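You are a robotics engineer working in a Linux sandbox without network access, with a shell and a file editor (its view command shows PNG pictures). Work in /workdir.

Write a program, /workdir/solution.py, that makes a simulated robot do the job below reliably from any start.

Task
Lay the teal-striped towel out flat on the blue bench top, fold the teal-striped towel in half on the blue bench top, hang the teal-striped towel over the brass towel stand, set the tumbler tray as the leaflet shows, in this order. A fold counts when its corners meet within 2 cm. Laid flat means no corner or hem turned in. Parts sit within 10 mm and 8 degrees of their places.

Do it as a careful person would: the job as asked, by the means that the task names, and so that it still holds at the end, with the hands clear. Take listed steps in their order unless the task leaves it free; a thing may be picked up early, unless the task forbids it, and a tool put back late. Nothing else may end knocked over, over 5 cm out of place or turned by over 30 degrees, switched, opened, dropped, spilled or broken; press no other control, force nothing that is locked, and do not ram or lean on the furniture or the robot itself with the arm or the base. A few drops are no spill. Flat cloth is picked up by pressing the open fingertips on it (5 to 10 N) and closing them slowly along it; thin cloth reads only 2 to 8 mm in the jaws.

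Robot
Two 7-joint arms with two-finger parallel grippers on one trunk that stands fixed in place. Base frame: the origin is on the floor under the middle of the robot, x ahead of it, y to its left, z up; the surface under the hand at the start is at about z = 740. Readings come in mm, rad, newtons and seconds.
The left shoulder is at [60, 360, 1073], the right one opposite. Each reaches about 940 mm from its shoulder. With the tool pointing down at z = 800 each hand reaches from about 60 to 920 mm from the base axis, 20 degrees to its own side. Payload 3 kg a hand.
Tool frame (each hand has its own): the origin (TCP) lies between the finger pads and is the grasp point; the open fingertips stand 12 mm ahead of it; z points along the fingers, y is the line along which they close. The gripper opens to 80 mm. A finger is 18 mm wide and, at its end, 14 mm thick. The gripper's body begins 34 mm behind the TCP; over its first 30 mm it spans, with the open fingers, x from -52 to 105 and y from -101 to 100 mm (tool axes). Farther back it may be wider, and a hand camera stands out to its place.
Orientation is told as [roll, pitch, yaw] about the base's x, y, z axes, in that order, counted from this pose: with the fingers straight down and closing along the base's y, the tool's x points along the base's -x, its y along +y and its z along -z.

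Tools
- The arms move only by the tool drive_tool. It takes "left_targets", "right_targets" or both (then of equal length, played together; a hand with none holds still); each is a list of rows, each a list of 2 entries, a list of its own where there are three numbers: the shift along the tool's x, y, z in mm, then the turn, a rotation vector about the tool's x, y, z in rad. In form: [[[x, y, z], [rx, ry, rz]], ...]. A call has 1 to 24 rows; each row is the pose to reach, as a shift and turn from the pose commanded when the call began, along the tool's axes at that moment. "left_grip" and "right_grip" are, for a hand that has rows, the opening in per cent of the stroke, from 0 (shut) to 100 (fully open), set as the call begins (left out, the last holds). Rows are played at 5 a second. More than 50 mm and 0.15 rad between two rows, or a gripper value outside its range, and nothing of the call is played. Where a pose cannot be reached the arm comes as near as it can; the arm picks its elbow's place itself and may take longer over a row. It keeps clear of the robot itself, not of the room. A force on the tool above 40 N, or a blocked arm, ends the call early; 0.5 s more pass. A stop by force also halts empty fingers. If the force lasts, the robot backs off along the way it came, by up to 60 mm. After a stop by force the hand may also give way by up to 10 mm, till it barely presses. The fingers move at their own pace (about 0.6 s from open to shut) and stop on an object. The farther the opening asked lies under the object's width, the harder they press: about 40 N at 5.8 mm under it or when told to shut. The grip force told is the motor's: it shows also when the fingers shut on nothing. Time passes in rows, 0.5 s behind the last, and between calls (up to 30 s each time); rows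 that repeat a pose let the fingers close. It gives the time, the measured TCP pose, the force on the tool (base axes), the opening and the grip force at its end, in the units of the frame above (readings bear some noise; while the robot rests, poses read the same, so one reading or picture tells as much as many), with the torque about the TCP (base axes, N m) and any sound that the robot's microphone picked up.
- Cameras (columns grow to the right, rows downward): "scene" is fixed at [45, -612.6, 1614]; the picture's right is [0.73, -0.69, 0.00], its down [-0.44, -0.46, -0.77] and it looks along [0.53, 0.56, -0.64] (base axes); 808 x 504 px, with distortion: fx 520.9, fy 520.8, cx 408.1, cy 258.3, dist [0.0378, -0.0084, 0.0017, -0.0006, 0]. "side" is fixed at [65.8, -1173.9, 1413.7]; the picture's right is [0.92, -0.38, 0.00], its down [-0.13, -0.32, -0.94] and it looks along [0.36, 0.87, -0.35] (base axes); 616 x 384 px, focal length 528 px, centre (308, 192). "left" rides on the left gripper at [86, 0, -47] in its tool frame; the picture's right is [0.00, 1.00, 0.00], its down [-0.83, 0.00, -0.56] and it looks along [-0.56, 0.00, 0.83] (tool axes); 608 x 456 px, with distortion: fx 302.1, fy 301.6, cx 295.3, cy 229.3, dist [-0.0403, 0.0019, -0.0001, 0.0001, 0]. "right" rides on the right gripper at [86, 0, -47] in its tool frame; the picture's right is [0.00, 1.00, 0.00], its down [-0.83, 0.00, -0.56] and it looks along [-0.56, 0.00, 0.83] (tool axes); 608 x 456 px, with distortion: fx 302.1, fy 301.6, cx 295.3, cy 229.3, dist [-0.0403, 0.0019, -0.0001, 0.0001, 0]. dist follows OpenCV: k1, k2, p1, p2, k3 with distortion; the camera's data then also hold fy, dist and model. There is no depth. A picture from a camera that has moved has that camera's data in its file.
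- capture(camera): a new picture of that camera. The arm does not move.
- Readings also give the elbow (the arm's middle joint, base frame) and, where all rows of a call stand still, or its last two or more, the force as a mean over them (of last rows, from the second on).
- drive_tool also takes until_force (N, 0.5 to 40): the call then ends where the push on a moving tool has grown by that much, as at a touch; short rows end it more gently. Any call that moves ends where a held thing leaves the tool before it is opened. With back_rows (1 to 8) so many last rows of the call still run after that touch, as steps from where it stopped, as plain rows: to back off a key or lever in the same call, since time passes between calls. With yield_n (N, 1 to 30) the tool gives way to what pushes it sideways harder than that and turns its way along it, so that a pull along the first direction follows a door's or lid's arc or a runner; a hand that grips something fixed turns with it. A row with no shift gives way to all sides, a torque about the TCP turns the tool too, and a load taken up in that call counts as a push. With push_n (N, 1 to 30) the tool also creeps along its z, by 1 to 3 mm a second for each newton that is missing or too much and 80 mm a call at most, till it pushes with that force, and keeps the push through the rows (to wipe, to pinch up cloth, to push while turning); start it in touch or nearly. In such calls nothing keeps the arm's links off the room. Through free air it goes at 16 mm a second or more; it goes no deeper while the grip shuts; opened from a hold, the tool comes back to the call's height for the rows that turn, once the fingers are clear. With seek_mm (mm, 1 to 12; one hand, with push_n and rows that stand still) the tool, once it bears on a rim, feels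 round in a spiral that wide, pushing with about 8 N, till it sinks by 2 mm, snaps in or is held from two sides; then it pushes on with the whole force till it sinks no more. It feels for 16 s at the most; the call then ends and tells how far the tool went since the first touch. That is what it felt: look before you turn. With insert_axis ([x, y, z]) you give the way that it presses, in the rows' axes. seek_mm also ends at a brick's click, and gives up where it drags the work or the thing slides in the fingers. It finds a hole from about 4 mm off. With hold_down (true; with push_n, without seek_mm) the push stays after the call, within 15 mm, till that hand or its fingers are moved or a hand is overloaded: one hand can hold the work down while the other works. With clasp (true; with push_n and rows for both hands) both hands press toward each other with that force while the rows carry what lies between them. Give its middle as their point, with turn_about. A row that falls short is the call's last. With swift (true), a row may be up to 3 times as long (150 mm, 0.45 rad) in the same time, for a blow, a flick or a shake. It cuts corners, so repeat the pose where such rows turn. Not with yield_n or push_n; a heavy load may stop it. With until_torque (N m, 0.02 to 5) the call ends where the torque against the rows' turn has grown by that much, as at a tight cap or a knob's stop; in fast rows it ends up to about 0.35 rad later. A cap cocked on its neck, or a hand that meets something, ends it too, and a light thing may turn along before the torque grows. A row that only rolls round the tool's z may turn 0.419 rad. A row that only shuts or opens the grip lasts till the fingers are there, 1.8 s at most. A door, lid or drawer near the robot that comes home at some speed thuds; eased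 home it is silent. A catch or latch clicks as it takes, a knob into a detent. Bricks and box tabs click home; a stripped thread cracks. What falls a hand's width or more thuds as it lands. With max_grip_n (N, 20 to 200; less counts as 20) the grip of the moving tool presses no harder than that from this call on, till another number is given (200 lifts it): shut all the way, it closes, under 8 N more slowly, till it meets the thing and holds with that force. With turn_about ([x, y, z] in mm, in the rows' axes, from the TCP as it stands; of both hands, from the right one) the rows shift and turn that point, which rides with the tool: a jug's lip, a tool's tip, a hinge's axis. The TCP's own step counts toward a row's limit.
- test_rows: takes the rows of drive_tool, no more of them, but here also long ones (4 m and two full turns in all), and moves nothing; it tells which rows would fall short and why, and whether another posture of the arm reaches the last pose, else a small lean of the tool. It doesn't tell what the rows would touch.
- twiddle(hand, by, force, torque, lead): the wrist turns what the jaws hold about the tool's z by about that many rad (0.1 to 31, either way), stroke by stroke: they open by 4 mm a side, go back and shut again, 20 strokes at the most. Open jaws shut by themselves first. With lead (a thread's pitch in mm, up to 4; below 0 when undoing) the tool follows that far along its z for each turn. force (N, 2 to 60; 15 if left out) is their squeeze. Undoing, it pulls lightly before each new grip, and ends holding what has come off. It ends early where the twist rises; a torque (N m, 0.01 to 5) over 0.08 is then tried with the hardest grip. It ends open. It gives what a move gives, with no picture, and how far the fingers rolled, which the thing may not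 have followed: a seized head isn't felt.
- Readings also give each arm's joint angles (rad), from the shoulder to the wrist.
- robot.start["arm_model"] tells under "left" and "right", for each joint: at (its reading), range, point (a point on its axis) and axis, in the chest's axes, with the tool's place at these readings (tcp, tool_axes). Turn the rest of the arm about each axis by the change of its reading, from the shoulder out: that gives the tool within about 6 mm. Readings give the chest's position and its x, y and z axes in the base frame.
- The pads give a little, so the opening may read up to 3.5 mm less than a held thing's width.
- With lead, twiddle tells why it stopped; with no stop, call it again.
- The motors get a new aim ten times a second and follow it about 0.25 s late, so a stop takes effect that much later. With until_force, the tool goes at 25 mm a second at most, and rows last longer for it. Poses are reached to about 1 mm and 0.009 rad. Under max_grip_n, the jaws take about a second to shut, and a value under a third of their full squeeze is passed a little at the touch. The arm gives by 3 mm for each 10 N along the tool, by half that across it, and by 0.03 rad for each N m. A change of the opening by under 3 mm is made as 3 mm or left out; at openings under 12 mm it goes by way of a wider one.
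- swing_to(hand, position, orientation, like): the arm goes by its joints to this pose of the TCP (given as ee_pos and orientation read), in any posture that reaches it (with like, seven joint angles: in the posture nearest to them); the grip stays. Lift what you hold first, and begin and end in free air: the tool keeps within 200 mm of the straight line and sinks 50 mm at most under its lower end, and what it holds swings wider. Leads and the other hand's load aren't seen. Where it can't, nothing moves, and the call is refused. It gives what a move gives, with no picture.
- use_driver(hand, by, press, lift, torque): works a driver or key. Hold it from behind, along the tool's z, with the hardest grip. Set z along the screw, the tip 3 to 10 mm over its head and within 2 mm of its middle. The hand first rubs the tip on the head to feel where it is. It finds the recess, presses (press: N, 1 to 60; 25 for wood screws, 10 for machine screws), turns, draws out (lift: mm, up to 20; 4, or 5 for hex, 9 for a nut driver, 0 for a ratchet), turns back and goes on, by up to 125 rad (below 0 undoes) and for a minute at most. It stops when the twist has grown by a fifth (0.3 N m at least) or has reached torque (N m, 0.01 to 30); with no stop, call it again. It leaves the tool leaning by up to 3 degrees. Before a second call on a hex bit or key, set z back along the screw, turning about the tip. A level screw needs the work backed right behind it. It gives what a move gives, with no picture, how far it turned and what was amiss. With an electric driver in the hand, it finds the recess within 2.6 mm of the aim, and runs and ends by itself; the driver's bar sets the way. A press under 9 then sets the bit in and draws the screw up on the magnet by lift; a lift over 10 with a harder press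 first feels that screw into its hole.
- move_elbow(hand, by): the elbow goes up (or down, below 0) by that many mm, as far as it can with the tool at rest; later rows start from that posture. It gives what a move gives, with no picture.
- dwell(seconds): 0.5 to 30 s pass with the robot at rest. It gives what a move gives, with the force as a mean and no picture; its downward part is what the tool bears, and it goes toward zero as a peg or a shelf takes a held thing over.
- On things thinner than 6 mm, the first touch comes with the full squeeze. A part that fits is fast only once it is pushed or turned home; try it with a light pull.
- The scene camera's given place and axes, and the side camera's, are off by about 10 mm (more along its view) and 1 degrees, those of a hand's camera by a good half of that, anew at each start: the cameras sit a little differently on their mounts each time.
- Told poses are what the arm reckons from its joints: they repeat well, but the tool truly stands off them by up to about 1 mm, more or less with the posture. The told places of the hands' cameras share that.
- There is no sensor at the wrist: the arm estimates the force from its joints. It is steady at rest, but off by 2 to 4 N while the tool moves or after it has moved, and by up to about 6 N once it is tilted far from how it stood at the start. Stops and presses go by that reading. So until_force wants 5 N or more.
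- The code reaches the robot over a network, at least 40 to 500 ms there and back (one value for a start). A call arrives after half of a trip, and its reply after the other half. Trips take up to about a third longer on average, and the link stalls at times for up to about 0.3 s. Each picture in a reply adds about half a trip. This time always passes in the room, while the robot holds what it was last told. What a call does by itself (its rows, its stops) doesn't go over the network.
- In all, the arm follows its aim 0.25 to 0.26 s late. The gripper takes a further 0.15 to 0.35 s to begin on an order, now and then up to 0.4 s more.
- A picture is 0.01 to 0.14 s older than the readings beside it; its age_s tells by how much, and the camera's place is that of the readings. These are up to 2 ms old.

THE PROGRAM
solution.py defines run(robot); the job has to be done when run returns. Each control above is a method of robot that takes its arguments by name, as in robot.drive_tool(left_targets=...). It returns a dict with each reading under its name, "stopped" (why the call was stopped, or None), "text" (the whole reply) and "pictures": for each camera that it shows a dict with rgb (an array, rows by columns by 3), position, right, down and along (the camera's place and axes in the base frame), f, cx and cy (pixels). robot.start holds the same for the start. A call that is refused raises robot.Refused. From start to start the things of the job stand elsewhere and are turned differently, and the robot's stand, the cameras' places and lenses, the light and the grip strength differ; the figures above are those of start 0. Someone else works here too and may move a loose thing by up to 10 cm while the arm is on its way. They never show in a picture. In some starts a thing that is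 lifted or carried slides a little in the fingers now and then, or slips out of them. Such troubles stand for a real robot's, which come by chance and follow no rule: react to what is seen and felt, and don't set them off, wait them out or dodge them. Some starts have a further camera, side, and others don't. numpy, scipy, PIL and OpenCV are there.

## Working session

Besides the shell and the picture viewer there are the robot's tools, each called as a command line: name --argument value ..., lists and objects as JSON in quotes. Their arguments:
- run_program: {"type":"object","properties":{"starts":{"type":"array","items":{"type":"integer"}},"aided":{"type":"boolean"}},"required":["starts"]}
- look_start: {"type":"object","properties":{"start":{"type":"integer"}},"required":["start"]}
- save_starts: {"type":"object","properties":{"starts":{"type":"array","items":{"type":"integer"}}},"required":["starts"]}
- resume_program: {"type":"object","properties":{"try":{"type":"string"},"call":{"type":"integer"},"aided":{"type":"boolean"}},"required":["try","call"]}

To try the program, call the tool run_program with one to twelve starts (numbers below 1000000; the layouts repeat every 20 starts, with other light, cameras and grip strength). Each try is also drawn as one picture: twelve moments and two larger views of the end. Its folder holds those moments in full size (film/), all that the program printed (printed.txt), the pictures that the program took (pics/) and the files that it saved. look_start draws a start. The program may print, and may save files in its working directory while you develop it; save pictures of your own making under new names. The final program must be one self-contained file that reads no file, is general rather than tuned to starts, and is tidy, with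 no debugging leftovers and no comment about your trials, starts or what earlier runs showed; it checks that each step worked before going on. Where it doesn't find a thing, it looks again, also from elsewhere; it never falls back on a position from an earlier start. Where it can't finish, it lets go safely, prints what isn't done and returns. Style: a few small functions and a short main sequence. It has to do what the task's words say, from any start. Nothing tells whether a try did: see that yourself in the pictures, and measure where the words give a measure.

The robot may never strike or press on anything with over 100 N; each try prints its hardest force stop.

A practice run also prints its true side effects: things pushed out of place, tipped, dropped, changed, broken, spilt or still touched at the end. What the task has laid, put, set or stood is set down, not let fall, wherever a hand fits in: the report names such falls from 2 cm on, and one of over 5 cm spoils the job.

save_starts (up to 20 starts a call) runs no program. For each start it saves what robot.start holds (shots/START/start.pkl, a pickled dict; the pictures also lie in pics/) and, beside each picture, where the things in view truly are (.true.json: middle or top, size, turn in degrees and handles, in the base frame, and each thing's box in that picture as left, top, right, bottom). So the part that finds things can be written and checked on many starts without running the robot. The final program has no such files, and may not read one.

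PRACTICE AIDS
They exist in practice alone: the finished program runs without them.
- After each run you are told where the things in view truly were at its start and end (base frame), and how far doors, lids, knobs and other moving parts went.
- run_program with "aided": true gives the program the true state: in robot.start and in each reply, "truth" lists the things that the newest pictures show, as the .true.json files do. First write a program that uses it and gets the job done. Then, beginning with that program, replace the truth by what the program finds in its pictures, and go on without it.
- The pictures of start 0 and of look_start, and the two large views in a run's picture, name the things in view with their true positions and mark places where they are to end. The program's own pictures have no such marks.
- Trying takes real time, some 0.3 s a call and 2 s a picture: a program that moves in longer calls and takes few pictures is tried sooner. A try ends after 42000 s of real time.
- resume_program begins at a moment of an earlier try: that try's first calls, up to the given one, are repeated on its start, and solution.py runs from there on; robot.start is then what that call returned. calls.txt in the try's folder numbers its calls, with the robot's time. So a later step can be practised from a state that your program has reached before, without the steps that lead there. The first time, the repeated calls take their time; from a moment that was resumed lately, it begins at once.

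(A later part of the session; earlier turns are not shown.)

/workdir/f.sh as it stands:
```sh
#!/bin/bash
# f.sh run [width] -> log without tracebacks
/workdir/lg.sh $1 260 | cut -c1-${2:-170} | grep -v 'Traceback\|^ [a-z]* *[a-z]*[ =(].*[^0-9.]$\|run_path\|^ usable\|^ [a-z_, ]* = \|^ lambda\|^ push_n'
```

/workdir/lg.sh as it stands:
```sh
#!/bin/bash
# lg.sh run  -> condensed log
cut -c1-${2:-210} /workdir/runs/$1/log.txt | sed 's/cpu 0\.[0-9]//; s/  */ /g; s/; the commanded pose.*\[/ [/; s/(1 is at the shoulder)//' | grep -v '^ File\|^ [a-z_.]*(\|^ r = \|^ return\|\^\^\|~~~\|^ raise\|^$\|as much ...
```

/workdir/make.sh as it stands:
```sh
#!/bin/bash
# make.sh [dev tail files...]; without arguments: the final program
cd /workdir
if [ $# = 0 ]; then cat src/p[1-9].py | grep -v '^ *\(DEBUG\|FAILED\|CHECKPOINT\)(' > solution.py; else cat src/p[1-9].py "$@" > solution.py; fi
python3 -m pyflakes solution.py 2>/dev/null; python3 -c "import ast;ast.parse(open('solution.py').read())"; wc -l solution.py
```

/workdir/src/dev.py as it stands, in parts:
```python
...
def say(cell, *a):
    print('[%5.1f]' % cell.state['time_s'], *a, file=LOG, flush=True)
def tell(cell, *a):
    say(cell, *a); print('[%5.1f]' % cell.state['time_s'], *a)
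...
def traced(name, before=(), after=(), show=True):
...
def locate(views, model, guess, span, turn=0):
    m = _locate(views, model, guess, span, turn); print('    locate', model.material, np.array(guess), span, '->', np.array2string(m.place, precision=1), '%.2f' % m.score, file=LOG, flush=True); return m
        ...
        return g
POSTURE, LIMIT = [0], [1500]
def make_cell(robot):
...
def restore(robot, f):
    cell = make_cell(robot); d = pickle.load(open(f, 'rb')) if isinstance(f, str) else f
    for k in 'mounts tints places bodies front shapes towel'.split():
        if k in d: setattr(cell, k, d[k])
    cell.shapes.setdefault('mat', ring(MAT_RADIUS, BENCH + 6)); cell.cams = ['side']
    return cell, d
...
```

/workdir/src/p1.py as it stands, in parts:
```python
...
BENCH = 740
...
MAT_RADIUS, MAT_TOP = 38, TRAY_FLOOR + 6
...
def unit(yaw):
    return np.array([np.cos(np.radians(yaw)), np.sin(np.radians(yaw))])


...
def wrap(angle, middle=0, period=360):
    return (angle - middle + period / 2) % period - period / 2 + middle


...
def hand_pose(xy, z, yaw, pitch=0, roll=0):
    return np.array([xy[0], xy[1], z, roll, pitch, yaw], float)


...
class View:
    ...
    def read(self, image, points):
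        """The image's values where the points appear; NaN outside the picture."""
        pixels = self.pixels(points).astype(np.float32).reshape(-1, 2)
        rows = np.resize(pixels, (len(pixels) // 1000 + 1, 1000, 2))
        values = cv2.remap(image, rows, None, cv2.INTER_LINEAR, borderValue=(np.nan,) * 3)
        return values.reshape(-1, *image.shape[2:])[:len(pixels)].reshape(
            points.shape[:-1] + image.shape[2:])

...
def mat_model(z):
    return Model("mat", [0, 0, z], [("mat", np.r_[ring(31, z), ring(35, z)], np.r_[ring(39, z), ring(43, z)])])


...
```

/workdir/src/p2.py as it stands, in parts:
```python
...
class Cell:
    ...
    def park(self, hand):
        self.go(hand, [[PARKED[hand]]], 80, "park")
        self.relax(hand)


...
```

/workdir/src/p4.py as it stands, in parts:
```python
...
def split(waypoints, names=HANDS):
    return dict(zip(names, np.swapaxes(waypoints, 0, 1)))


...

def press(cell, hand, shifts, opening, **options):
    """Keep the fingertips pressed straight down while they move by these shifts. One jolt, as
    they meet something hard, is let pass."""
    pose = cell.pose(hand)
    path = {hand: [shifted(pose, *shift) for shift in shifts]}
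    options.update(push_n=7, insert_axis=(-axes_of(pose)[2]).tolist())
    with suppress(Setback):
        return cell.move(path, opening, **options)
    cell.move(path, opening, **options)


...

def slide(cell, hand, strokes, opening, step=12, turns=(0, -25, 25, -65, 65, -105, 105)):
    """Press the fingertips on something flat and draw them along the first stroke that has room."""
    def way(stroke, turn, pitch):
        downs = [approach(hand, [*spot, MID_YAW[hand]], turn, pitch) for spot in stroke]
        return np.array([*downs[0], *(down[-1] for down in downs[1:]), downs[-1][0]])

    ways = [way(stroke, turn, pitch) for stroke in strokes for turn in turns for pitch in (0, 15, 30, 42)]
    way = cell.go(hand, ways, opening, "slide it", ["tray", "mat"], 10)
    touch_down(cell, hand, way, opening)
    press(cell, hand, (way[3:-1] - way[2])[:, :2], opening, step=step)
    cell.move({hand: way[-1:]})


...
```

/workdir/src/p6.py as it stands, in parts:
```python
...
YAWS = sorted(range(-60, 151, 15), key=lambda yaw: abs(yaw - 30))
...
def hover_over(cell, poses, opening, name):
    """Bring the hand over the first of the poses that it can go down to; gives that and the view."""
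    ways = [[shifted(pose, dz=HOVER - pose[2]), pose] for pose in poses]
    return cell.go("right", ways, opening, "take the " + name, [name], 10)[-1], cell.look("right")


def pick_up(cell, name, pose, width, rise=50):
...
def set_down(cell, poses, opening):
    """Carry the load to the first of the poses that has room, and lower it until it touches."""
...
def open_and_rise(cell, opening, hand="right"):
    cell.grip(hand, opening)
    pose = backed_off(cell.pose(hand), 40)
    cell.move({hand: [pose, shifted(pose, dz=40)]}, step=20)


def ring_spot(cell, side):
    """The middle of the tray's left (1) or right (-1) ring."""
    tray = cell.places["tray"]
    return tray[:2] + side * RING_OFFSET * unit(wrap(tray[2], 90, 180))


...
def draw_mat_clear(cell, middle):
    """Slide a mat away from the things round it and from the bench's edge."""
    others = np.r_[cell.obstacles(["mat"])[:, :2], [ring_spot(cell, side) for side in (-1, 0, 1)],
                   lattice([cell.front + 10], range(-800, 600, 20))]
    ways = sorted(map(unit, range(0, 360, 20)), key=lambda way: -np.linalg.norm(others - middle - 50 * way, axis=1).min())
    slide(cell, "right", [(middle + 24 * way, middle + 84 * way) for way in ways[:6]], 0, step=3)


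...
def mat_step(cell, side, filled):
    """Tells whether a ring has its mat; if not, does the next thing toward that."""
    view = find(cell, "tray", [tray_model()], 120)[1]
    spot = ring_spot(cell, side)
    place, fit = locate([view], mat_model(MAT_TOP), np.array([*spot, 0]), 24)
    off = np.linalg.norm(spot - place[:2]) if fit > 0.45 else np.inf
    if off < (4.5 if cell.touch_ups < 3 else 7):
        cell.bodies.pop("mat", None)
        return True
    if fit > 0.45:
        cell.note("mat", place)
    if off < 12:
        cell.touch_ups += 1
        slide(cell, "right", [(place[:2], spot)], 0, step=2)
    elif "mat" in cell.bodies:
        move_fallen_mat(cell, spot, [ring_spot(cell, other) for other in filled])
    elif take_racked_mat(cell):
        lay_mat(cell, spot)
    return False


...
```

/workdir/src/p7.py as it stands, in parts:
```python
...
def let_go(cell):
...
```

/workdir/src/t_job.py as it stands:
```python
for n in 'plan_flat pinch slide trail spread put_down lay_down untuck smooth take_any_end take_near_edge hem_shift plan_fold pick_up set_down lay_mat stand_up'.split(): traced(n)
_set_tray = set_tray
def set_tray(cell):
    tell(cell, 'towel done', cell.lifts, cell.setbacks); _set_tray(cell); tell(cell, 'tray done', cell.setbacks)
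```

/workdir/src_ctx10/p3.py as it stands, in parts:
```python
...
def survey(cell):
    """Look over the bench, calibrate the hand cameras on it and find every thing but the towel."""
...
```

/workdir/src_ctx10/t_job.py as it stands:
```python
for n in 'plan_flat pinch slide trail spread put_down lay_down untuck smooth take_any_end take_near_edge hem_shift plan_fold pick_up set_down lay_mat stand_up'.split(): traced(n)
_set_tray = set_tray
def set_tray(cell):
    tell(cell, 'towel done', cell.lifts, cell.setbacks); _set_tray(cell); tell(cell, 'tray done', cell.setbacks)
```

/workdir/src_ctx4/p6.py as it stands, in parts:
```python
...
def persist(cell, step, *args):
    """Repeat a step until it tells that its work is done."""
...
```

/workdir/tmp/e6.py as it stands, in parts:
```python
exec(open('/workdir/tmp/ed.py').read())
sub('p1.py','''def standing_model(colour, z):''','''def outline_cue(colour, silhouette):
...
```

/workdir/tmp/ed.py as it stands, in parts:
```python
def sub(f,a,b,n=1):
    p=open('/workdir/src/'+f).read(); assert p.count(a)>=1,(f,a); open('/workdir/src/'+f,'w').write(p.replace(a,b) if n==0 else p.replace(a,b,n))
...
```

resume_program --try "068_start606" --call 11

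```text
start 606: the program ran to its end; ended at 254 s after 164 calls; force stops 1, the hardest at 40 N; side effects: none; picture: runs/079_start606/film.png
truly, at the start (base frame, mm): 
truly, at the end (base frame, mm): 
[ 58.5] harness stopped in row 5 (right hand): the held thing left the tool; the commanded pose is now the measured one
[115.6] 0 7 {} 0 moved [33. -0.] [-1.  0. -1.] [-2.  1.  9.] [-6.  0.  8.] ok
[130.8] 0 7 {} 180 moved [-38.  -1.] [-5.  2. 10.] [-3.  1.  8.] [-0.  0.  7.] ok
[145.8] 24 7 {} 0 moved [37.  0.] [ 0. -0. -1.] [-0.  2.  8.] [-7.  2.  9.] ok
[161.1] 24 7 {} 180 moved [-38.  -0.] [ 0. -1. -1.] [-2.  1.  8.] [4. 0. 6.] ok
[176.4] 0 3 {} 0 moved [32. -0.] [ 0. -1. -1.] [-2.  1.  4.] [-2. -1.  2.] ok
[191.8] 0 3 {} 180 moved [-33.  -0.] [-0. -1.  1.] [-1. -0.  3.] [2. 1. 3.] ok
[207.4] 24 3 {} 0 moved [29. -0.] [-1. -0.  0.] [-1.  1.  5.] [-3. -0.  6.] ok
[222.8] 24 3 {} 180 moved [-33.  -2.] [-1.  0. -1.] [-2.  0.  3.] [ 2. -1.  3.] ok
[238.2] 24 7 {'yield_n': 12} 0 moved [36. -0.] [-0. -0. -0.] [-0. -0.  8.] [-2. -0.  5.] ok
[253.5] 24 7 {'yield_n': 12} 180 moved [-35.   0.] [ 0. -0. -1.] [-1.  0.  9.] [ 4. -1.  5.] ok
```

```bash
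cd /workdir && python3 - <<'E'
exec(open('/workdir/tmp/ed.py').read())
sub('p4.py','def press(cell, hand, shifts, opening, **options):','def press(cell, hand, shifts, opening, force=7, **options):')
sub('p4.py','options.update(push_n=7,','options.update(push_n=force,')
sub('p4.py','def slide(cell, hand, strokes, opening, step=12, turns','def slide(cell, hand, strokes, opening, force=7, step=12, turns')
sub('p4.py','[:, :2], opening, step=step)','[:, :2], opening, force, step=step)')
sub('p6.py','ways[:6]], 0, step=3)','ways[:6]], 0, force=4, step=3)')
sub('p6.py','spot)], 0, step=2)','spot)], 0, force=5, step=2)')
E
cat > src/t.py <<'E'
for n in 'slide pick_up set_down lay_mat stand_up'.split(): traced(n)
def run(robot):
    cell, d = restore(robot, '/workdir/runs/068_start606/survey.pkl'); cell.state = dict(robot.start)
    cell.park('left')
    persist(cell, mat_step, -1, [], tries=14, setbacks=7)
    for along, across in ((-47, -9), (25, 52), (0, 42), (-40, -58), (-85, 40), (-47, -72), (-10, 60), (10, 66), (-105, 0), (-30, 0), (-40, 60), (30, -60), (25, 56)):
        tray = cell.places['tray']; yaw = wrap(tray[2], 90, 180)
        spot = tray[:2] + along * unit(yaw) + across * unit(yaw - 90)
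        try:
            pose, v = hover_over(cell, [hand_pose(ring_spot(cell, -1), BENCH + 11, y) for y in YAWS], 80, 'tray')
            pose[:2] = locate([v], mat_model(MAT_TOP), pose[[0, 1, 5]], 12).place[:2]
            pick_up(cell, 'mat', pose, 74)
            set_down(cell, [hand_pose(spot, MAT_TOP + 9, y) for y in YAWS], 80); open_and_rise(cell, 80)
        except Setback as e:
            tell(cell, 'harness', e); let_go(cell)
        say(cell, 'PLACED', along, across); cell.touch_ups = 0
        persist(cell, mat_step, -1, [], tries=14, setbacks=7)
        tell(cell, 'OK', along, across)
E
./make.sh src/dev.py src/t.py
```

```text
1774 solution.py
```

resume_program --try "068_start606" --call 11

```text
start 606: the program ran to its end; ended at 857 s after 591 calls; force stops 7, the hardest at 55 N; side effects: none; picture: runs/080_start606/film.png
truly, at the start (base frame, mm): 
truly, at the end (base frame, mm): 
[ 79.5] OK -47 -9
[114.4] SETBACK the fingers missed the mat mat_step>move_fallen_mat>pick_up
[144.7] SETBACK stopped in row 1 (right hand): the force on the tool passed its limit at 40 N (the readings are from after the stop); th mat_step>move_fallen_mat>pick_up>grip>move
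[182.3] OK 25 52
[235.2] OK 0 42
[291.7] OK -40 -58
[343.7] OK -85 40
[359.2] harness stopped in row 2 (right hand): the held thing left the tool; the commanded pose is now the measured one
[397.5] OK -47 -72
[483.8] OK -10 60
[495.3] harness the fingers missed the mat
[505.5] OK 10 66
[566.3] OK -105 0
[619.0] OK -30 0
[676.2] OK -40 60
[836.1] OK 30 -60
[848.5] harness the fingers missed the mat
[856.9] OK 25 56
```

```bash
cd /workdir && sed -i 's/\[0\], \[1500\]/[0], [1300]/' src/dev.py && ./make.sh src/dev.py src/t_job.py && cp solution.py tmp/sol_081.py && df -h /workdir | tail -1; du -sh runs
```

```text
1760 solution.py
/dev/vda        252G  3.1G   79G   4% /
1.4G	runs
```

run_program --starts '[700,701,702,703,704,705,706,707,708,709,710,711]'

```text
start 700: the program ran to its end; ended at 359 s after 258 calls; force stops 0; side effects: none; picture: runs/081_start700/film.png
truly, at the start (base frame, mm): 
truly, at the end (base frame, mm): teal-striped towel middle [510.0, 411.0, 913.0], its own corners [[656.0, 434.0, 863.0], [365.0, 428.0, 866.0], [368.0, 425.0, 849.0], [660.0, 428.0, 854.0]], 13% lying open; blue bench top top [615.0, 20.0, 740.0], turned -90.0 degrees; tumbler tray middle [405.0, -219.0, 744.0], turned -82.0 degrees; round mat middle [409.0, -265.0, 749.0], turned -54.0 degrees; tooth glass middle [399.0, -172.0, 795.0], turned -113.0 degrees; round mat middle [398.0, -173.0, 749.0], turned 116.0 degrees; tooth glass middle [414.0, -262.0, 795.0], turned -63.0 degrees
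[215.1] towel done ['corners'] 0
[353.9] tray done 0
The job is done.

start 701: the program ran to its end; ended at 1301 s after 793 calls; force stops 0; side effects: service towel is still touched; picture: runs/081_start701/film.png
truly, at the start (base frame, mm): 
truly, at the end (base frame, mm): 
[281.9] SETBACK stopped in row 6 (right hand): the held thing left the tool; the commanded pose is now the measured one flat_step>lay_anew>spread>carry>move
[576.0] SETBACK the fingers did not catch the towel flat_step>lay_anew>pinch_loose>pinch
[696.1] SETBACK the fingers did not catch the towel flat_step>lay_anew>take_diagonal>take_lowest_corner>pinch_loose>pinch
[809.2] SETBACK the fingers did not catch the towel flat_step>lay_anew>pinch_loose>pinch
[1041.7] SETBACK the hands hold too short a piece of the towel flat_step>lay_anew>spread
[1062.8] SETBACK the hands hold too short a piece of the towel towel_steps>persist
CRASH RuntimeError('dev time limit') [('close_on', 810), ('touch_down', 791), ('move', 536), ('g', 1724)]

start 702: the program ran to its end; ended at 332 s after 237 calls; force stops 0; side effects: none; picture: runs/081_start702/film.png
truly, at the start (base frame, mm): 
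truly, at the end (base frame, mm): teal-striped towel middle [563.0, 361.0, 913.0], its own corners [[705.0, 384.0, 859.0], [413.0, 381.0, 866.0], [418.0, 376.0, 849.0], [711.0, 376.0, 848.0]], 12% lying open; blue bench top top [665.0, -30.0, 740.0], turned -90.0 degrees; tumbler tray middle [426.0, -336.0, 744.0], turned 80.0 degrees; round mat middle [417.0, -383.0, 749.0], turned 115.0 degrees; tooth glass middle [436.0, -286.0, 795.0], turned -56.0 degrees; round mat middle [433.0, -287.0, 749.0], turned -56.0 degrees; tooth glass middle [421.0, -380.0, 795.0], turned -48.0 degrees
[203.9] towel done ['corners'] 0
[327.3] tray done 0
The job is done.

start 703: the program ran to its end; ended at 418 s after 274 calls; force stops 0; side effects: none; picture: runs/081_start703/film.png
truly, at the start (base frame, mm): teal-striped towel middle [614.0, 87.0, 760.0], its own corners [[484.0, 23.0, 743.0], [598.0, 62.0, 743.0], [721.0, 75.0, 762.0], [536.0, 245.0, 744.0]], 33% lying open; blue bench top top [815.0, 20.0, 740.0], turned -90.0 degrees; tumbler tray middle [548.0, -314.0, 744.0], turned 85.0 degrees; round mat middle [838.0, -199.0, 784.0], turned -18.0 degrees; tooth glass middle [678.0, -288.0, 783.0], turned -87.0 degrees; round mat middle [824.0, -241.0, 784.0], turned -18.0 degrees; tooth glass middle [719.0, -385.0, 783.0], turned -122.0 degrees
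truly, at the end (base frame, mm): teal-striped towel middle [697.0, 410.0, 913.0], its own corners [[845.0, 434.0, 873.0], [554.0, 429.0, 878.0], [551.0, 424.0, 860.0], [840.0, 436.0, 863.0]], 12% lying open; blue bench top top [815.0, 20.0, 740.0], turned -90.0 degrees; tumbler tray middle [548.0, -314.0, 744.0], turned 85.0 degrees; round mat middle [543.0, -362.0, 749.0], turned 115.0 degrees; tooth glass middle [554.0, -264.0, 795.0], turned -102.0 degrees; round mat middle [553.0, -267.0, 749.0], turned 116.0 degrees; tooth glass middle [544.0, -357.0, 795.0], turned -122.0 degrees
[263.0] towel done ['corners'] 0
[402.3] tray done 0
The job is done.

start 704: the program ran to its end; ended at 355 s after 268 calls; force stops 0; side effects: none; picture: runs/081_start704/film.png
truly, at the start (base frame, mm): 
truly, at the end (base frame, mm): teal-striped towel middle [560.0, 460.0, 913.0], its own corners [[705.0, 482.0, 866.0], [414.0, 479.0, 871.0], [415.0, 474.0, 849.0], [709.0, 474.0, 853.0]], 13% lying open; blue bench top top [665.0, 70.0, 740.0], turned -90.0 degrees; tumbler tray middle [430.0, -277.0, 744.0], turned 83.0 degrees; round mat middle [424.0, -324.0, 749.0], turned 117.0 degrees; tooth glass middle [437.0, -229.0, 795.0], turned -73.0 degrees; round mat middle [437.0, -230.0, 749.0], turned 115.0 degrees; tooth glass middle [427.0, -322.0, 795.0], turned -118.0 degrees
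[217.0] towel done ['corners'] 0
[350.1] tray done 0
The job is done.

start 705: the program ran to its end; ended at 425 s after 260 calls; force stops 0; side effects: none; picture: runs/081_start705/film.png
truly, at the start (base frame, mm): 
truly, at the end (base frame, mm): teal-striped towel middle [459.0, 261.0, 913.0], its own corners [[599.0, 281.0, 854.0], [313.0, 278.0, 871.0], [312.0, 274.0, 847.0], [606.0, 275.0, 847.0]], 13% lying open; blue bench top top [565.0, -130.0, 740.0], turned -90.0 degrees; tumbler tray middle [319.0, -377.0, 744.0], turned -95.0 degrees; round mat middle [316.0, -425.0, 749.0], turned 132.0 degrees; tooth glass middle [326.0, -327.0, 795.0], turned -65.0 degrees; round mat middle [322.0, -329.0, 749.0], turned 100.0 degrees; tooth glass middle [316.0, -422.0, 795.0], turned -175.0 degrees; coaster rack middle [450.0, -353.0, 757.0], turned -59.0 degrees
[229.7] towel done ['corners'] 0
[419.4] tray done 0
The job is done.

start 706: the program ran to its end; ended at 385 s after 269 calls; force stops 0; side effects: none; picture: runs/081_start706/film.png
truly, at the start (base frame, mm): 
truly, at the end (base frame, mm): teal-striped towel middle [464.0, 261.0, 913.0], its own corners [[606.0, 285.0, 858.0], [317.0, 276.0, 863.0], [321.0, 273.0, 841.0], [613.0, 277.0, 850.0]], 12% lying open; blue bench top top [565.0, -130.0, 740.0], turned -90.0 degrees; tumbler tray middle [331.0, -588.0, 744.0], turned 69.0 degrees; round mat middle [314.0, -634.0, 749.0], turned 115.0 degrees; tooth glass middle [349.0, -543.0, 795.0], turned -103.0 degrees; round mat middle [349.0, -544.0, 749.0], turned 114.0 degrees; tooth glass middle [315.0, -630.0, 795.0], turned -69.0 degrees; coaster rack middle [400.0, -347.0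, 757.0], turned -107.0 degrees
[251.1] towel done ['corners'] 0
[379.1] tray done 0
The job is done.

start 707: the program ran to its end; ended at 394 s after 277 calls; force stops 0; side effects: none; picture: runs/081_start707/film.png
truly, at the start (base frame, mm): 
truly, at the end (base frame, mm): teal-striped towel middle [511.0, 361.0, 913.0], its own corners [[654.0, 382.0, 858.0], [362.0, 378.0, 865.0], [367.0, 368.0, 843.0], [661.0, 377.0, 849.0]], 13% lying open; blue bench top top [615.0, -30.0, 740.0], turned -90.0 degrees; tumbler tray middle [391.0, -383.0, 744.0], turned 99.0 degrees; round mat middle [400.0, -429.0, 749.0], turned 120.0 degrees; tooth glass middle [385.0, -337.0, 795.0], turned -96.0 degrees; round mat middle [381.0, -335.0, 749.0], turned -57.0 degrees; tooth glass middle [399.0, -428.0, 795.0], turned -95.0 degrees; coaster rack middle [598.0, -273.0, 757.0], turned -69.0 degrees
[107.4] SETBACK the towel's hem was not found fold_step>find_hem
[224.9] towel done ['corners'] 1
[384.1] tray done 1
The job is done.

start 708: the program ran to its end; ended at 679 s after 393 calls; force stops 0; side effects: none; picture: runs/081_start708/film.png
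truly, at the start (base frame, mm): 
truly, at the end (base frame, mm): teal-striped towel middle [461.0, 361.0, 913.0], its own corners [[604.0, 389.0, 863.0], [314.0, 376.0, 865.0], [318.0, 380.0, 845.0], [608.0, 362.0, 853.0]], 13% lying open; blue bench top top [565.0, -30.0, 740.0], turned -90.0 degrees; tumbler tray middle [333.0, -440.0, 744.0], turned -107.0 degrees; round mat middle [320.0, -488.0, 749.0], turned 116.0 degrees; tooth glass middle [348.0, -395.0, 795.0], turned -78.0 degrees; round mat middle [346.0, -398.0, 749.0], turned 99.0 degrees; tooth glass middle [322.0, -485.0, 795.0], turned -100.0 degrees; coaster rack middle [528.0, -285.0, 757.0], turned -121.0 degrees
[ 60.4] SETBACK stopped in row 15 (left hand): the held thing left the tool; the commanded pose is now the measured one flat_step>lay_anew>spread>carry>move
[276.7] SETBACK stopped in row 2 (left hand): the arm was blocked (arm near the robot's body); the commanded pose is now the measured on flat_step>lay_anew>sweep_off>move
[489.1] towel done ['corners', 'diagonal', 'edge'] 2
[673.2] tray done 2
The job is done.

start 709: the program ran to its end; ended at 435 s after 264 calls; force stops 0; side effects: none; picture: runs/081_start709/film.png
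truly, at the start (base frame, mm): 
truly, at the end (base frame, mm): teal-striped towel middle [468.0, 460.0, 913.0], its own corners [[607.0, 482.0, 861.0], [316.0, 475.0, 882.0], [319.0, 473.0, 858.0], [611.0, 472.0, 849.0]], 13% lying open; blue bench top top [565.0, 70.0, 740.0], turned -90.0 degrees; tumbler tray middle [302.0, -295.0, 744.0], turned -96.0 degrees; round mat middle [296.0, -344.0, 749.0], turned 115.0 degrees; tooth glass middle [307.0, -249.0, 795.0], turned -69.0 degrees; round mat middle [304.0, -248.0, 749.0], turned -55.0 degrees; tooth glass middle [297.0, -341.0, 795.0], turned -44.0 degrees
[251.3] towel done ['corners'] 0
[428.6] tray done 0
The job is done.

start 710: the program ran to its end; ended at 367 s after 258 calls; force stops 0; side effects: none; picture: runs/081_start710/film.png
truly, at the start (base frame, mm): 
truly, at the end (base frame, mm): teal-striped towel middle [462.0, 261.0, 913.0], its own corners [[605.0, 282.0, 859.0], [314.0, 276.0, 863.0], [322.0, 274.0, 841.0], [615.0, 277.0, 849.0]], 13% lying open; blue bench top top [565.0, -130.0, 740.0], turned -90.0 degrees; tumbler tray middle [309.0, -570.0, 744.0], turned 106.0 degrees; round mat middle [321.0, -618.0, 749.0], turned 117.0 degrees; tooth glass middle [297.0, -525.0, 795.0], turned -95.0 degrees; round mat middle [297.0, -526.0, 749.0], turned 117.0 degrees; tooth glass middle [322.0, -613.0, 795.0], turned -47.0 degrees; coaster rack middle [533.0, -372.0, 757.0], turned -83.0 degrees
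[226.1] towel done ['corners'] 0
[361.6] tray done 0
The job is done.

start 711: the program ran to its end; ended at 591 s after 401 calls; force stops 0; side effects: none; picture: runs/081_start711/film.png
truly, at the start (base frame, mm): 
truly, at the end (base frame, mm): teal-striped towel middle [463.0, 460.0, 913.0], its own corners [[315.0, 481.0, 869.0], [609.0, 481.0, 865.0], [609.0, 460.0, 855.0], [321.0, 471.0, 848.0]], 13% lying open; blue bench top top [565.0, 70.0, 740.0], turned -90.0 degrees; tumbler tray middle [305.0, -231.0, 744.0], turned 88.0 degrees; round mat middle [303.0, -280.0, 749.0], turned 115.0 degrees; tooth glass middle [309.0, -182.0, 795.0], turned -86.0 degrees; round mat middle [307.0, -184.0, 749.0], turned 118.0 degrees; tooth glass middle [305.0, -278.0, 795.0], turned 178.0 degrees
[ 64.8] SETBACK stopped in row 19 (left hand): the held thing left the tool; the commanded pose is now the measured one flat_step>lay_anew>spread>carry>move
[425.0] towel done ['corners', 'diagonal', 'edge'] 1
[584.5] tray done 1
The job is done.
```

```bash
cd /workdir; grep -H "fold error" runs/081_*/log.txt | sed 's/log.txt//; s/runs.//' | cut -c1-100; ./f.sh 081_start701 190 | grep -v "posture\|During\|locate" | cut -c1-170
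```

```text
081_start700/:[152.0] fold error [ -6.   2. -11.  -4.] [317. 102.  -2.]
081_start702/:[140.0] fold error [ -6.   2. -12.  -7.] [345.  65.   1.]
081_start703/:[195.2] fold error [-5.  4. -9. -2.] [496. 121.  -1.]
081_start704/:[157.0] fold error [-4. -0. -8. -2.] [346. 169.  -1.]
081_start705/:[161.9] fold error [-5. -1. -9. -1.] [280. -31.   0.]
081_start706/:[190.1] fold error [ -4.   4. -10.  -2.] [280. -29.  -2.]
081_start707/:[164.9] fold error [ -7.   3. -12.  -7.] [302.  68.  -1.]
081_start708/:[423.1] fold error [ 0. -1. -2. -2.] [283.  56.  -1.]
081_start709/:[182.1] fold error [-5. -0. -5. -9.] [325. 186.  -2.]
081_start710/:[165.7] fold error [ -5.   7. -10.  -3.] [282. -27.  -1.]
081_start711/:[366.1] fold error [ -5.   1. -11.  -3.] [323. 166.  -0.]
[ 9.9] CHECKPOINT survey
[ 20.7] flat [0.88, 0.7, 0.48, 0.52] [308. 314. 314. 308.] [529. 151. 519. -47. 538. 147. 519. -50.]
[ 20.7] plan_flat corners [536. 120. 0.] L [ 450. 100. 1134. 0. 9. -0.] 0.0 R [ 420. -450. 1120. 0. 0. 32.] 80.0 
[ 34.3] pinch left L [530. 149. 756. 0. 0. -96.] 3.8 R [ 420. -450. 1120. 0. 0. 32.] 80.0 
[ 53.2] slide right L [529. 266. 827. -0. -1. -90.] 3.8 R [458. -15. 854. 0. 0. -18.] 0.0 
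[ 67.8] pinch right L [529. 266. 827. -0. -1. -90.] 3.8 R [475. -28. 756. -0. -0. 72.] 3.8 
[ 67.8] take_near_edge L [529. 266. 827. -0. -1. -90.] 3.8 R [475. -28. 756. -0. -0. 72.] 3.8 
[ 83.5] spread L [432. 325. 773. -0. 39. -90.] 3.8 R [434. -83. 772. -0. 0. 90.] 3.5 
[ 94.2] flat [0.9, 0.81, 0.84, 0.67] [19. 27. 7. 27.] [414. 336. 426. -98. 670. 342. 657. -92.]
[ 94.2] blunt [ 5. 4. 4. 30.]
[109.3] slide right L [ 492. 120. 1135. 0. 9. 0.] 0.0 R [643. -55. 852. -0. 0. 65.] 0.0 
[109.3] untuck L [ 492. 120. 1135. 0. 9. 0.] 0.0 R [643. -55. 852. -0. 0. 65.] 0.0 
[114.2] flat [0.91, 0.85, 0.85, 0.72] [19. 21. 10. 21.] [413. 336. 425. -99. 670. 342. 661. -88.]
[114.2] blunt [ 4. 6. 5. 29.]
[128.5] slide right L [ 497. 122. 1134. -0. 9. 0.] 0.0 R [643. -56. 852. -0. 0. 65.] 0.0 
[128.5] untuck L [ 497. 122. 1134. -0. 9. 0.] 0.0 R [643. -56. 852. -0. 0. 65.] 0.0 
[133.2] flat [0.91, 0.85, 0.85, 0.72] [20. 21. 12. 21.] [414. 336. 425. -99. 670. 341. 661. -87.]
[133.2] blunt [ 3. 7. 5. 29.]
[147.9] slide right L [ 498. 122. 1134. -0. 9. 0.] 0.0 R [643. -59. 851. 0. 0. 65.] 0.0 
[147.9] untuck L [ 498. 122. 1134. -0. 9. 0.] 0.0 R [643. -59. 851. 0. 0. 65.] 0.0 
[152.6] flat [0.91, 0.85, 0.85, 0.7] [22. 24. 10. 24.] [414. 335. 424. -99. 671. 342. 658. -88.]
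[152.6] blunt [ 4. 8. 4. 27.]
[167.5] slide right L [ 498. 122. 1134. 0. 9. 0.] 0.0 R [645. -58. 852. 0. 0. 65.] 0.0 
[167.5] untuck L [ 498. 122. 1134. 0. 9. 0.] 0.0 R [645. -58. 852. 0. 0. 65.] 0.0 
[172.3] flat [0.92, 0.86, 0.86, 0.69] [22. 21. 13. 22.] [414. 336. 424. -99. 670. 342. 661. -85.]
[172.3] blunt [ 3. 8. 4. 26.]
[185.7] slide right L [ 498. 122. 1134. -0. 9. 0.] 0.0 R [646. -61. 851. 0. 0. 65.] 0.0 
[185.7] untuck L [ 498. 122. 1134. -0. 9. 0.] 0.0 R [646. -61. 851. 0. 0. 65.] 0.0 
[190.3] flat [0.92, 0.83, 0.85, 0.67] [22. 22. 14. 22.] [414. 336. 426. -99. 670. 342. 662. -84.]
[190.3] blunt [ 3. 7. 4. 25.]
[203.6] slide right L [ 498. 124. 1134. -0. 9. 0.] 0.0 R [647. -62. 852. 0. 0. 65.] 0.0 
[203.6] untuck L [ 498. 124. 1134. -0. 9. 0.] 0.0 R [647. -62. 852. 0. 0. 65.] 0.0 
[208.3] flat [0.91, 0.85, 0.84, 0.67] [24. 25. 13. 25.] [414. 335. 425. -99. 670. 341. 658. -85.]
[208.3] edge 1 [413. 335. -86.] 0.91 0.92 0.82 0.95 1611 1530
[208.3] edge 1 [533. 337. -77.] 0.42 0.45 0.73 0.94 1611 1530
[208.3] edge 1 [656. -90. 74.] 0.73 0.85 0.87 0.91 1530 1611
[208.3] edge 1 [580. -91. 73.] 0.46 0.85 0.87 0.92 1530 1611
[208.3] edge -1 [670. 341. -86.] 0.85 0.73 0.73 0.96 1611 1530
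[208.3] edge -1 [ 551. 337. -101.] 0.40 0.46 0.82 0.95 1611 1530
[208.3] edge -1 [424. -99. 91.] 0.92 0.91 0.78 0.94 1530 1611
[208.3] edge -1 [543. -95. 115.] 0.45 0.91 0.93 0.92 1530 1611
[208.3] plan_flat edge [536. 120. 0.] L [ 498. 124. 1134. 0. 9. 0.] 0.0 R [ 419. -448. 1120. -0. -0. 32.] 80.0 
[221.0] pinch left L [418. 330. 758. 0. 10. -72.] 2.6 R [ 418. -448. 1120. -0. -0. 32.] 80.0 
[232.5] missed right [420. -89. 761. 0. 0. 91.] [420. -89. 91.]
[245.4] missed right [413. -82. 759. -3. 0. 83.] [409. -85. 83.]
[260.4] missed right [406. -75. 757. -5. -0. 78.] [400. -82. 78.]
[275.4] pinch right L [418. 330. 758. 0. 10. -72.] 2.6 R [413. -76. 759. -8. -0. 81.] 4.8 
 [281.9] stop/sound: stopped in row 6 (right hand): the held thing left the tool []
[281.9] SETBACK stopped in row 6 (right hand): the held thing left the tool; the commanded pose is now the measured one flat_step>lay_anew>spread>carry>move
[301.2] trail left L [495. 260. 840. 0. -0. -90.] 2.6 R [ 419. -450. 1119. 0. 0. 32.] 80.0 
[308.4] put_down L [474. 260. 810. -0. -0. -90.] 44.2 R [ 419. -450. 1119. 0. 0. 32.] 80.0 
[308.4] lay_down L [474. 260. 810. -0. -0. -90.] 44.2 R [ 419. -450. 1119. 0. 0. 32.] 80.0 
[320.9] flat [0.59, 0.47, 0.54, 0.83] [290. 279. 279. 290.] [487. 287. 422. 58. 473. 283. 556. 78.]
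[320.9] edge 1 [485. 289. -76.] 0.41 0.00 0.00 0.14 639 0
[320.9] edge 1 [421. 108. -45.] 0.32 0.00 0.38 0.16 855 0
[320.9] edge 1 [556. 79. 114.] 0.81 0.00 0.00 0.23 855 0
[320.9] edge 1 [449. 31. 83.] 0.43 0.11 0.25 0.84 855 639
[320.9] edge -1 [491. 292. -68.] 0.41 0.00 0.00 0.17 639 0
[320.9] edge -1 [ 805. -318. -148.] 0.34 0.00 0.00 0.03 78 0
[320.9] edge -1 [485. 42. 138.] 0.50 0.00 0.00 0.12 855 0
[320.9] edge -1 [527. 65. 105.] 0.38 0.00 0.00 0.19 855 0
[320.9] plan_flat diagonal [536. 85. 0.] L [ 499. 100. 1136. 0. 16. -0.] 0.0 R [ 421. -450. 1120. 0. 0. 32.] 80.0 
[340.6] pinch left L [560. 76. 756. 0. 0. -3.] 6.1 R [ 420. -450. 1119. 0. 0. 32.] 80.0 
[340.6] take_any_end left L [560. 76. 756. 0. 0. -3.] 6.1 R [ 420. -450. 1119. 0. 0. 32.] 80.0 
[356.0] trail left L [495. 261. 840. 0. 0. -90.] 5.8 R [ 420. -450. 1120. 0. -0. 32.] 80.0 
[372.6] pinch right L [495. 261. 840. 0. 0. -90.] 5.8 R [547. 15. 759. -0. 0. 164.] 5.1 
[378.9] put_down L [473. 260. 807. 0. 0. -90.] 43.8 R [547. 15. 759. -0. 0. 164.] 4.8 
[396.5] trail right L [ 421. 451. 1120. -0. -0. -33.] 79.7 R [495. -59. 840. -0. -0. 90.] 4.5 
[414.8] pinch left L [ 561. 124. 757. 0. 0. -152.] 5.8 R [495. -59. 841. -0. -0. 90.] 4.5 
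[431.2] spread L [434. 304. 772. 0. 24. -90.] 5.4 R [ 436. -133. 772. -1. 0. 90.] 4.5 
[440.7] flat [0.42, 0.41, 0.89, 0.45] [242. 238. 242. 238.] [ 620. 233. 388. -121. 636. 231. 408. -120.]
[440.7] edge 1 [ 581. 245. -119.] 0.41 0.30 0.75 0.95 552 457
[440.7] edge 1 [630. 233. -88.] 0.40 0.00 0.49 0.10 552 0
[440.7] edge 1 [ 411. -134. 29.] 0.40 0.00 0.24 0.87 457 0
[440.7] edge 1 [625. 141. 97.] 0.31 0.00 0.00 0.36 552 0
[440.7] edge -1 [636. 233. -98.] 0.90 0.09 0.65 0.95 552 457
[440.7] edge -1 [ 578. 244. -114.] 0.38 0.40 0.75 0.93 552 457
[440.7] edge -1 [ 425. -135. 141.] 0.34 0.00 0.00 0.11 88 0
[440.7] edge -1 [420. 238. 68.] 0.31 0.00 0.00 0.07 228 0
[440.7] plan_flat edge [536. 120. 0.] L [ 541. 85. 1136. 0. 16. 0.] 0.0 R [ 422. -450. 1120. 0. 0. 33.] 80.0 
[455.0] pinch left L [ 635. 222. 757. -0. -0. -101.] 4.2 R [ 422. -450. 1120. 0. 0. 33.] 80.0 
[468.2] pinch right L [ 635. 222. 757. 0. -0. -101.] 4.2 R [ 422. -122. 762. 0. -0. 53.] 8.0 
[482.2] spread L [433. 341. 772. 1. 45. -90.] 3.8 R [ 434. -100. 772. -0. 0. 90.] 6.7 
[500.4] flat [0.89, 0.88, 0.9, 0.93] [ 41. 127. 69. 127.] [ 385. 359. 385. -83. 595. 305. 509. -126.]
[500.4] edge 1 [384. 359. -80.] 0.88 0.63 0.89 0.90 319 600
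[500.4] edge 1 [460. 325. -88.] 0.40 0.63 0.89 0.94 1038 600
[500.4] edge 1 [ 508. -127. 72.] 0.92 0.92 0.82 0.97 443 1038
[500.4] edge 1 [388. -89. 54.] 0.38 0.92 0.88 0.92 111 1038
[500.4] edge -1 [596. 305. -97.] 0.92 0.92 0.81 0.95 1038 443
[500.4] edge -1 [379. 359. -74.] 0.70 0.92 0.89 0.93 319 443
[500.4] edge -1 [382. -82. 80.] 0.63 0.88 0.88 0.56 600 319
[500.4] edge -1 [ 473. -116. 72.] 0.40 0.41 0.81 0.94 443 1038
[500.4] plan_flat edge [536. 120. 0.] L [ 540. 119. 1136. 0. 16. 0.] 0.0 R [ 420. -450. 1120. 0. -0. 32.] 79.7 
[513.4] pinch left L [597. 299. 758. -0. 10. -92.] 3.8 R [ 420. -450. 1120. 0. -0. 32.] 79.7 
[530.4] missed right [ 514. -112. 762. 0. -0. 77.] [ 514. -112. 77.]
[541.6] missed right [ 511. -110. 763. 3. 0. 82.] [ 513. -112. 82.]
[552.6] missed right [ 506. -106. 763. 6. 0. 80.] [ 512. -112. 80.]
[563.8] missed right [ 504. -102. 765. 10. 0. 81.] [ 512. -111. 81.]
[574.7] missed right [ 502. -103. 765. 10. -0. 81.] [ 509. -117. 81.]
[576.0] SETBACK the fingers did not catch the towel flat_step>lay_anew>pinch_loose>pinch
[583.6] put_down L [574. 300. 807. -0. 10. -92.] 44.2 R [ 509. -104. 802. 10. -0. 81.] 35.8 
[583.6] lay_down L [574. 300. 807. -0. 10. -92.] 44.2 R [ 509. -104. 802. 10. -0. 81.] 35.8 
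[596.9] flat [0.88, 0.92, 0.82, 0.89] [ 50. 128. 66. 128.] [ 404. 361. 391. -84. 605. 305. 514. -125.]
[596.9] plan_flat diagonal [536. 85. 0.] L [ 444. 120. 1126. 0. 2. 0.] 0.0 R [ 420. -450. 1120. 0. 0. 32.] 80.0 
[622.4] pinch right L [ 422. 450. 1119. -0. 0. -33.] 80.0 R [ 518. -132. 762. 0. -0. -38.] 2.2 
[622.4] take_any_end right L [ 422. 450. 1119. -0. 0. -33.] 80.0 R [ 518. -132. 762. 0. -0. -38.] 2.2 
[640.0] trail right L [ 420. 450. 1120. -0. 0. -32.] 80.0 R [496. -61. 840. 0. 0. 90.] 2.2 
[657.2] missed left [456. 267. 756. 0. 0. -38.] [455. 267. -38.]
[670.8] missed left [457. 270. 756. -3. -0. -15.] [453. 274. -15.]
[682.1] missed left [459. 268. 756. -5. -0. -5.] [454. 274. -5.]
[693.4] missed left [460. 259. 756. -7. 0. 4.] [451. 269. 4.]
[696.1] SETBACK the fingers did not catch the towel flat_step>lay_anew>take_diagonal>take_lowest_corner>pinch_loose>pinch
[706.9] put_down L [451. 268. 856. 0. 0. 4.] 43.8 R [474. -61. 813. 1. 0. 89.] 44.2 
[706.9] lay_down L [451. 268. 856. 0. 0. 4.] 43.8 R [474. -61. 813. 1. 0. 89.] 44.2 
[719.0] flat [0.9, 0.91, 0.61, 0.74] [200. 197. 200. 197.] [ 454. 257. 453. -138. 512. 264. 513. -127.]
[719.0] edge 1 [456. 256. -81.] 0.89 0.98 0.88 0.69 734 616
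[719.0] edge 1 [434. -39. -78.] 0.39 0.00 0.00 0.06 616 0
[719.0] edge 1 [ 474. -138. 84.] 0.55 0.47 0.80 0.70 616 734
[719.0] edge 1 [ 513. -128. 104.] 0.55 0.48 0.82 0.93 616 734
[719.0] edge -1 [510. 269. -51.] 0.47 0.00 0.00 0.12 734 0
[719.0] edge -1 [460. 256. -89.] 0.40 0.55 0.87 0.72 734 616
[719.0] edge -1 [ 453. -139. 98.] 0.98 0.89 0.82 0.65 616 734
[719.0] edge -1 [ 519. -124. 127.] 0.39 0.00 0.00 0.15 616 0
[719.0] plan_flat edge [536. 120. 0.] L [ 452. 100. 1135. 0. 9. 0.] 0.0 R [ 421. -449. 1120. 0. 0. 33.] 80.0 
[732.4] pinch left L [458. 253. 757. 0. -1. -84.] 8.6 R [ 421. -449. 1120. 0. 0. 33.] 80.0 
[751.9] pinch right L [457. 253. 758. -0. -1. -84.] 8.6 R [ 444. -113. 768. -0. -0. 93.] 9.0 
[766.4] spread L [431. 336. 773. -0. 45. -90.] 8.6 R [ 435. -100. 773. 0. 0. 90.] 4.5 
[781.0] flat [0.58, 0.68, 0.86, 0.4] [250. 78. 350. 350.] [ 401. 338. 398. -119. 624. 249. 594. 164.]
[781.0] edge 1 [ 463. 310. -127.] 0.45 0.00 0.00 0.14 1430 0
[781.0] edge 1 [392. 339. -68.] 0.41 0.39 0.82 0.95 1430 320
[781.0] edge 1 [ 385. -119. 67.] 0.30 0.89 0.78 0.97 320 1430
[781.0] edge 1 [596. 156. 89.] 0.28 0.00 0.00 0.33 1430 0
[781.0] edge -1 [ 624. 250. -109.] 0.89 0.30 0.90 0.96 1430 320
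[781.0] edge -1 [379. 333. -66.] 0.41 0.24 0.81 0.94 1430 320
[781.0] edge -1 [ 388. -121. 75.] 0.43 0.45 0.89 0.22 320 1430
[781.0] edge -1 [ 464. -101. 146.] 0.39 0.00 0.00 0.18 320 0
[781.0] plan_flat edge [536. 120. 0.] L [ 492. 119. 1133. 0. 9. -0.] 0.0 R [ 420. -449. 1121. 0. -0. 33.] 80.0 
[796.0] pinch left L [ 625. 247. 758. 0. -0. -110.] 4.2 R [ 420. -449. 1121. 0. -0. 33.] 80.0 
[809.2] SETBACK the fingers did not catch the towel flat_step>lay_anew>pinch_loose>pinch
[817.2] put_down L [ 602. 248. 804. 0. -0. -109.] 44.2 R [ 403. -113. 856. 0. 0. 27.] 44.2 
[817.2] lay_down L [ 602. 248. 804. 0. -0. -109.] 44.2 R [ 403. -113. 856. 0. 0. 27.] 44.2 
[831.5] flat [0.51, 0.66, 0.87, 0.39] [248. 76. 351. 351.] [ 406. 344. 397. -119. 633. 246. 597. 164.]
[831.5] plan_flat diagonal [536. 85. 0.] L [ 541. 120. 1137. -0. 16. 0.] 0.0 R [ 419. -450. 1120. 0. 0. 32.] 80.0 
[849.9] pinch right L [ 421. 449. 1120. -0. -0. -33.] 80.0 R [ 401. -104. 758. 0. -0. 46.] 8.0 
[849.9] take_any_end right L [ 421. 449. 1120. -0. -0. -33.] 80.0 R [ 401. -104. 758. 0. -0. 46.] 8.0 
[867.3] trail right L [ 419. 451. 1120. 0. 0. -32.] 80.0 R [496. -61. 840. -0. 0. 90.] 7.0 
[880.8] pinch left L [430. 175. 758. 0. -1. -73.] 3.8 R [496. -60. 840. -0. 0. 90.] 7.0 
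[887.2] put_down L [431. 175. 758. 0. -1. -73.] 3.8 R [473. -60. 812. 0. 0. 90.] 44.2 
[905.1] trail left L [496. 259. 840. 0. -0. -90.] 3.5 R [ 421. -449. 1121. 0. -0. 32.] 80.0 
[922.2] pinch right L [496. 259. 840. 0. -0. -90.] 3.5 R [434. -2. 757. 0. 0. 12.] 3.2 
[938.8] spread L [434. 305. 772. 0. 24. -90.] 3.5 R [ 434. -134. 771. 0. -0. 90.] 3.2 
[948.8] flat [0.48, 0.51, 0.9, 0.89] [137. 186. 218. 218.] [ 468. 303. 516. -105. 647. 191. 635. -30.]
[948.8] edge 1 [ 500. 291. -136.] 0.48 0.00 0.00 0.10 1318 0
[948.8] edge 1 [ 586. 233. -112.] 0.40 0.47 0.86 0.89 1318 741
[948.8] edge 1 [635. -30. 122.] 0.93 0.35 0.88 0.91 741 1318
[948.8] edge 1 [ 503. -106. 93.] 0.41 0.39 0.88 0.93 741 1318
[948.8] edge -1 [ 648. 191. -122.] 0.93 0.40 0.84 0.91 1318 741
[948.8] edge -1 [ 561. 250. -137.] 0.39 0.07 0.00 0.19 1318 47
[948.8] edge -1 [ 521. -101. 102.] 0.47 0.39 0.88 0.95 741 1318
[948.8] edge -1 [593. -54. 110.] 0.41 0.39 0.88 0.93 741 1318
[948.8] plan_flat edge [536. 120. 0.] L [ 542. 86. 1138. -0. 16. 0.] 0.0 R [ 420. -450. 1120. 0. 0. 33.] 80.0 
[963.8] pinch left L [ 648. 189. 757. 0. 0. -120.] 4.2 R [ 420. -450. 1120. 0. 0. 33.] 80.0 
[976.5] pinch right L [ 648. 189. 758. 0. 0. -120.] 4.2 R [533. -96. 765. 0. -0. 37.] 3.8 
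[992.2] spread L [433. 342. 772. 1. 45. -90.] 4.2 R [434. -98. 772. -0. 0. 90.] 2.9 
[1006.4] flat [0.56, 0.87, 0.91, 0.51] [ 70. 253. 55. 253.] [381. 343. 384. -96. 624. 292. 389. -96.]
[1006.4] edge 1 [ 410. 337. -116.] 0.48 0.00 0.01 0.39 1669 0
[1006.4] edge 1 [602. 296. -90.] 0.40 0.25 0.74 0.96 1669 88
[1006.4] edge 1 [ 386. -100. 64.] 0.42 0.92 0.82 0.93 396 1669
[1006.4] edge 1 [616. 196. 89.] 0.30 0.00 0.00 0.40 1669 0
[1006.4] edge -1 [624. 292. -98.] 0.92 0.30 0.74 0.96 1669 88
[1006.4] edge -1 [ 497. 316. -114.] 0.40 0.46 0.83 0.98 1669 84
[1006.4] edge -1 [382. -98. 79.] 0.74 0.67 0.82 0.93 396 1669
[1006.4] edge -1 [439. -81. 147.] 0.41 0.00 0.00 0.15 396 0
[1006.4] plan_flat edge [536. 120. 0.] L [ 541. 120. 1137. -0. 16. -0.] 0.0 R [ 420. -452. 1118. 0. -0. 33.] 80.0 
[1020.5] pinch left L [ 626. 289. 757. 0. 0. -100.] 4.2 R [ 420. -452. 1118. 0. -0. 33.] 80.0 
[1036.3] pinch right L [ 626. 289. 757. 0. 0. -100.] 4.2 R [544. -25. 759. 0. 0. 118.] 2.9 
[1041.7] SETBACK the hands hold too short a piece of the towel flat_step>lay_anew>spread
[1056.1] put_down L [446. 252. 814. 0. 0. -90.] 44.2 R [445. -51. 818. 0. 1. 89.] 44.2 
[1056.1] lay_down L [446. 252. 814. 0. 0. -90.] 44.2 R [445. -51. 818. 0. 1. 89.] 44.2 
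[1062.8] SETBACK the hands hold too short a piece of the towel towel_steps>persist
[1066.4] lay_down L [445. 252. 894. 0. 0. -90.] 66.2 R [444. -51. 898. -0. 1. 89.] 66.2 
[1073.5] flat [0.85, 0.46, 0.88, 0.4] [367. 167. 349. 367.] [435. 259. 437. -53. 543. 273. 557. 183.]
[1073.5] plan_flat diagonal [536. 85. 0.] L [ 452. 99. 1135. 0. 9. -0.] 0.0 R [ 422. -450. 1120. 0. 0. 33.] 80.0 
[1086.6] pinch left L [437. 254. 762. 0. -0. -16.] 7.7 R [ 420. -450. 1120. -0. 0. 32.] 80.0 
[1086.6] take_any_end left L [437. 254. 762. 0. -0. -16.] 7.7 R [ 420. -450. 1120. -0. 0. 32.] 80.0 
[1103.4] trail left L [496. 261. 841. 0. 0. -90.] 7.0 R [ 420. -450. 1120. -0. 0. 32.] 80.0 
[1118.6] pinch right L [496. 261. 841. 0. 0. -90.] 7.0 R [534. 43. 759. -0. 0. 162.] 3.5 
[1124.6] put_down L [474. 261. 822. 0. 0. -90.] 43.8 R [534. 43. 760. -0. 0. 162.] 3.5 
[1142.2] trail right L [ 422. 450. 1119. -0. -0. -33.] 80.0 R [497. -60. 840. 0. -0. 90.] 2.9 
[1155.3] pinch left L [545. 159. 758. -0. -0. -67.] 3.5 R [496. -60. 840. 0. -0. 90.] 2.9 
[1171.3] spread L [434. 304. 772. 0. 25. -90.] 3.5 R [ 435. -134. 772. -1. 0. 90.] 3.2 
[1187.9] flat [0.89, 0.61, 0.86, 0.9] [19. 39. 39. 28.] [ 416. 307. 363. -111. 652. 262. 585. -172.]
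[1187.9] blunt [ 3. 28. 6. 2.]
[1200.7] slide right L [ 493. 84. 1133. 0. 9. 0.] 0.0 R [623. -98. 832. -0. 42. 90.] 0.0 
[1200.7] smooth right L [ 493. 84. 1133. 0. 9. 0.] 0.0 R [623. -98. 832. -0. 42. 90.] 0.0 
[1205.8] flat [0.89, 0.93, 0.84, 0.86] [17. 27. 27. 7.] [ 414. 304. 369. -130. 651. 262. 624. -170.]
[1205.8] blunt [4. 8. 4. 2.]
[1218.6] slide right L [ 459. 71. 1134. 0. 9. 0.] 0.0 R [657. -96. 831. -0. 42. 90.] 0.0 
[1218.6] smooth right L [ 459. 71. 1134. 0. 9. 0.] 0.0 R [657. -96. 831. -0. 42. 90.] 0.0 
[1223.7] flat [0.91, 0.95, 0.82, 0.85] [ 9. 28. 28. 10.] [ 404. 291. 398. -147. 651. 264. 654. -166.]
[1223.7] blunt [3. 7. 4. 0.]
[1235.4] slide left L [668. 294. 853. -0. -0. -65.] 0.0 R [ 420. -449. 1120. 0. 0. 32.] 79.4 
[1235.4] smooth left L [668. 294. 853. -0. -0. -65.] 0.0 R [ 420. -449. 1120. 0. 0. 32.] 79.4 
[1239.6] flat [0.92, 0.94, 0.84, 0.87] [2. 2. 2. 2.] [ 411. 295. 400. -145. 667. 290. 657. -152.]
[1239.6] blunt [3. 9. 3. 2.]
[1252.2] slide left L [582. 297. 843. 0. 30. -65.] 70.4 R [ 420. -450. 1120. 0. 0. 32.] 79.4 
[1256.9] flat [0.9, 0.96, 0.84, 0.88] [2. 2. 1. 2.] [ 431. 353. 406. -85. 688. 341. 661. -100.]
[1256.9] blunt [3. 9. 4. 2.]
[1256.9] CHECKPOINT flat
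[1260.8] hem_shift [-0. 40.] L [ 506. -32. 1086. 0. 9. 0.] 0.0 R [ 420. -450. 1120. -0. 0. 33.] 79.4 
[1274.9] slide left L [541. 57. 853. 0. 0. -65.] 69.8 R [ 421. -450. 1119. -0. 0. 33.] 79.4 
[1279.1] hem_shift L [ 506. 8. 1086. -0. 9. 0.] 0.0 R [ 420. -450. 1121. 0. -0. 32.] 79.4 
[1289.6] pinch left L [413. -46. 757. 0. -0. 2.] 4.2 R [ 420. -450. 1121. 0. -0. 32.] 79.4 
 try: _run(robot)
RuntimeError: dev time limit
```

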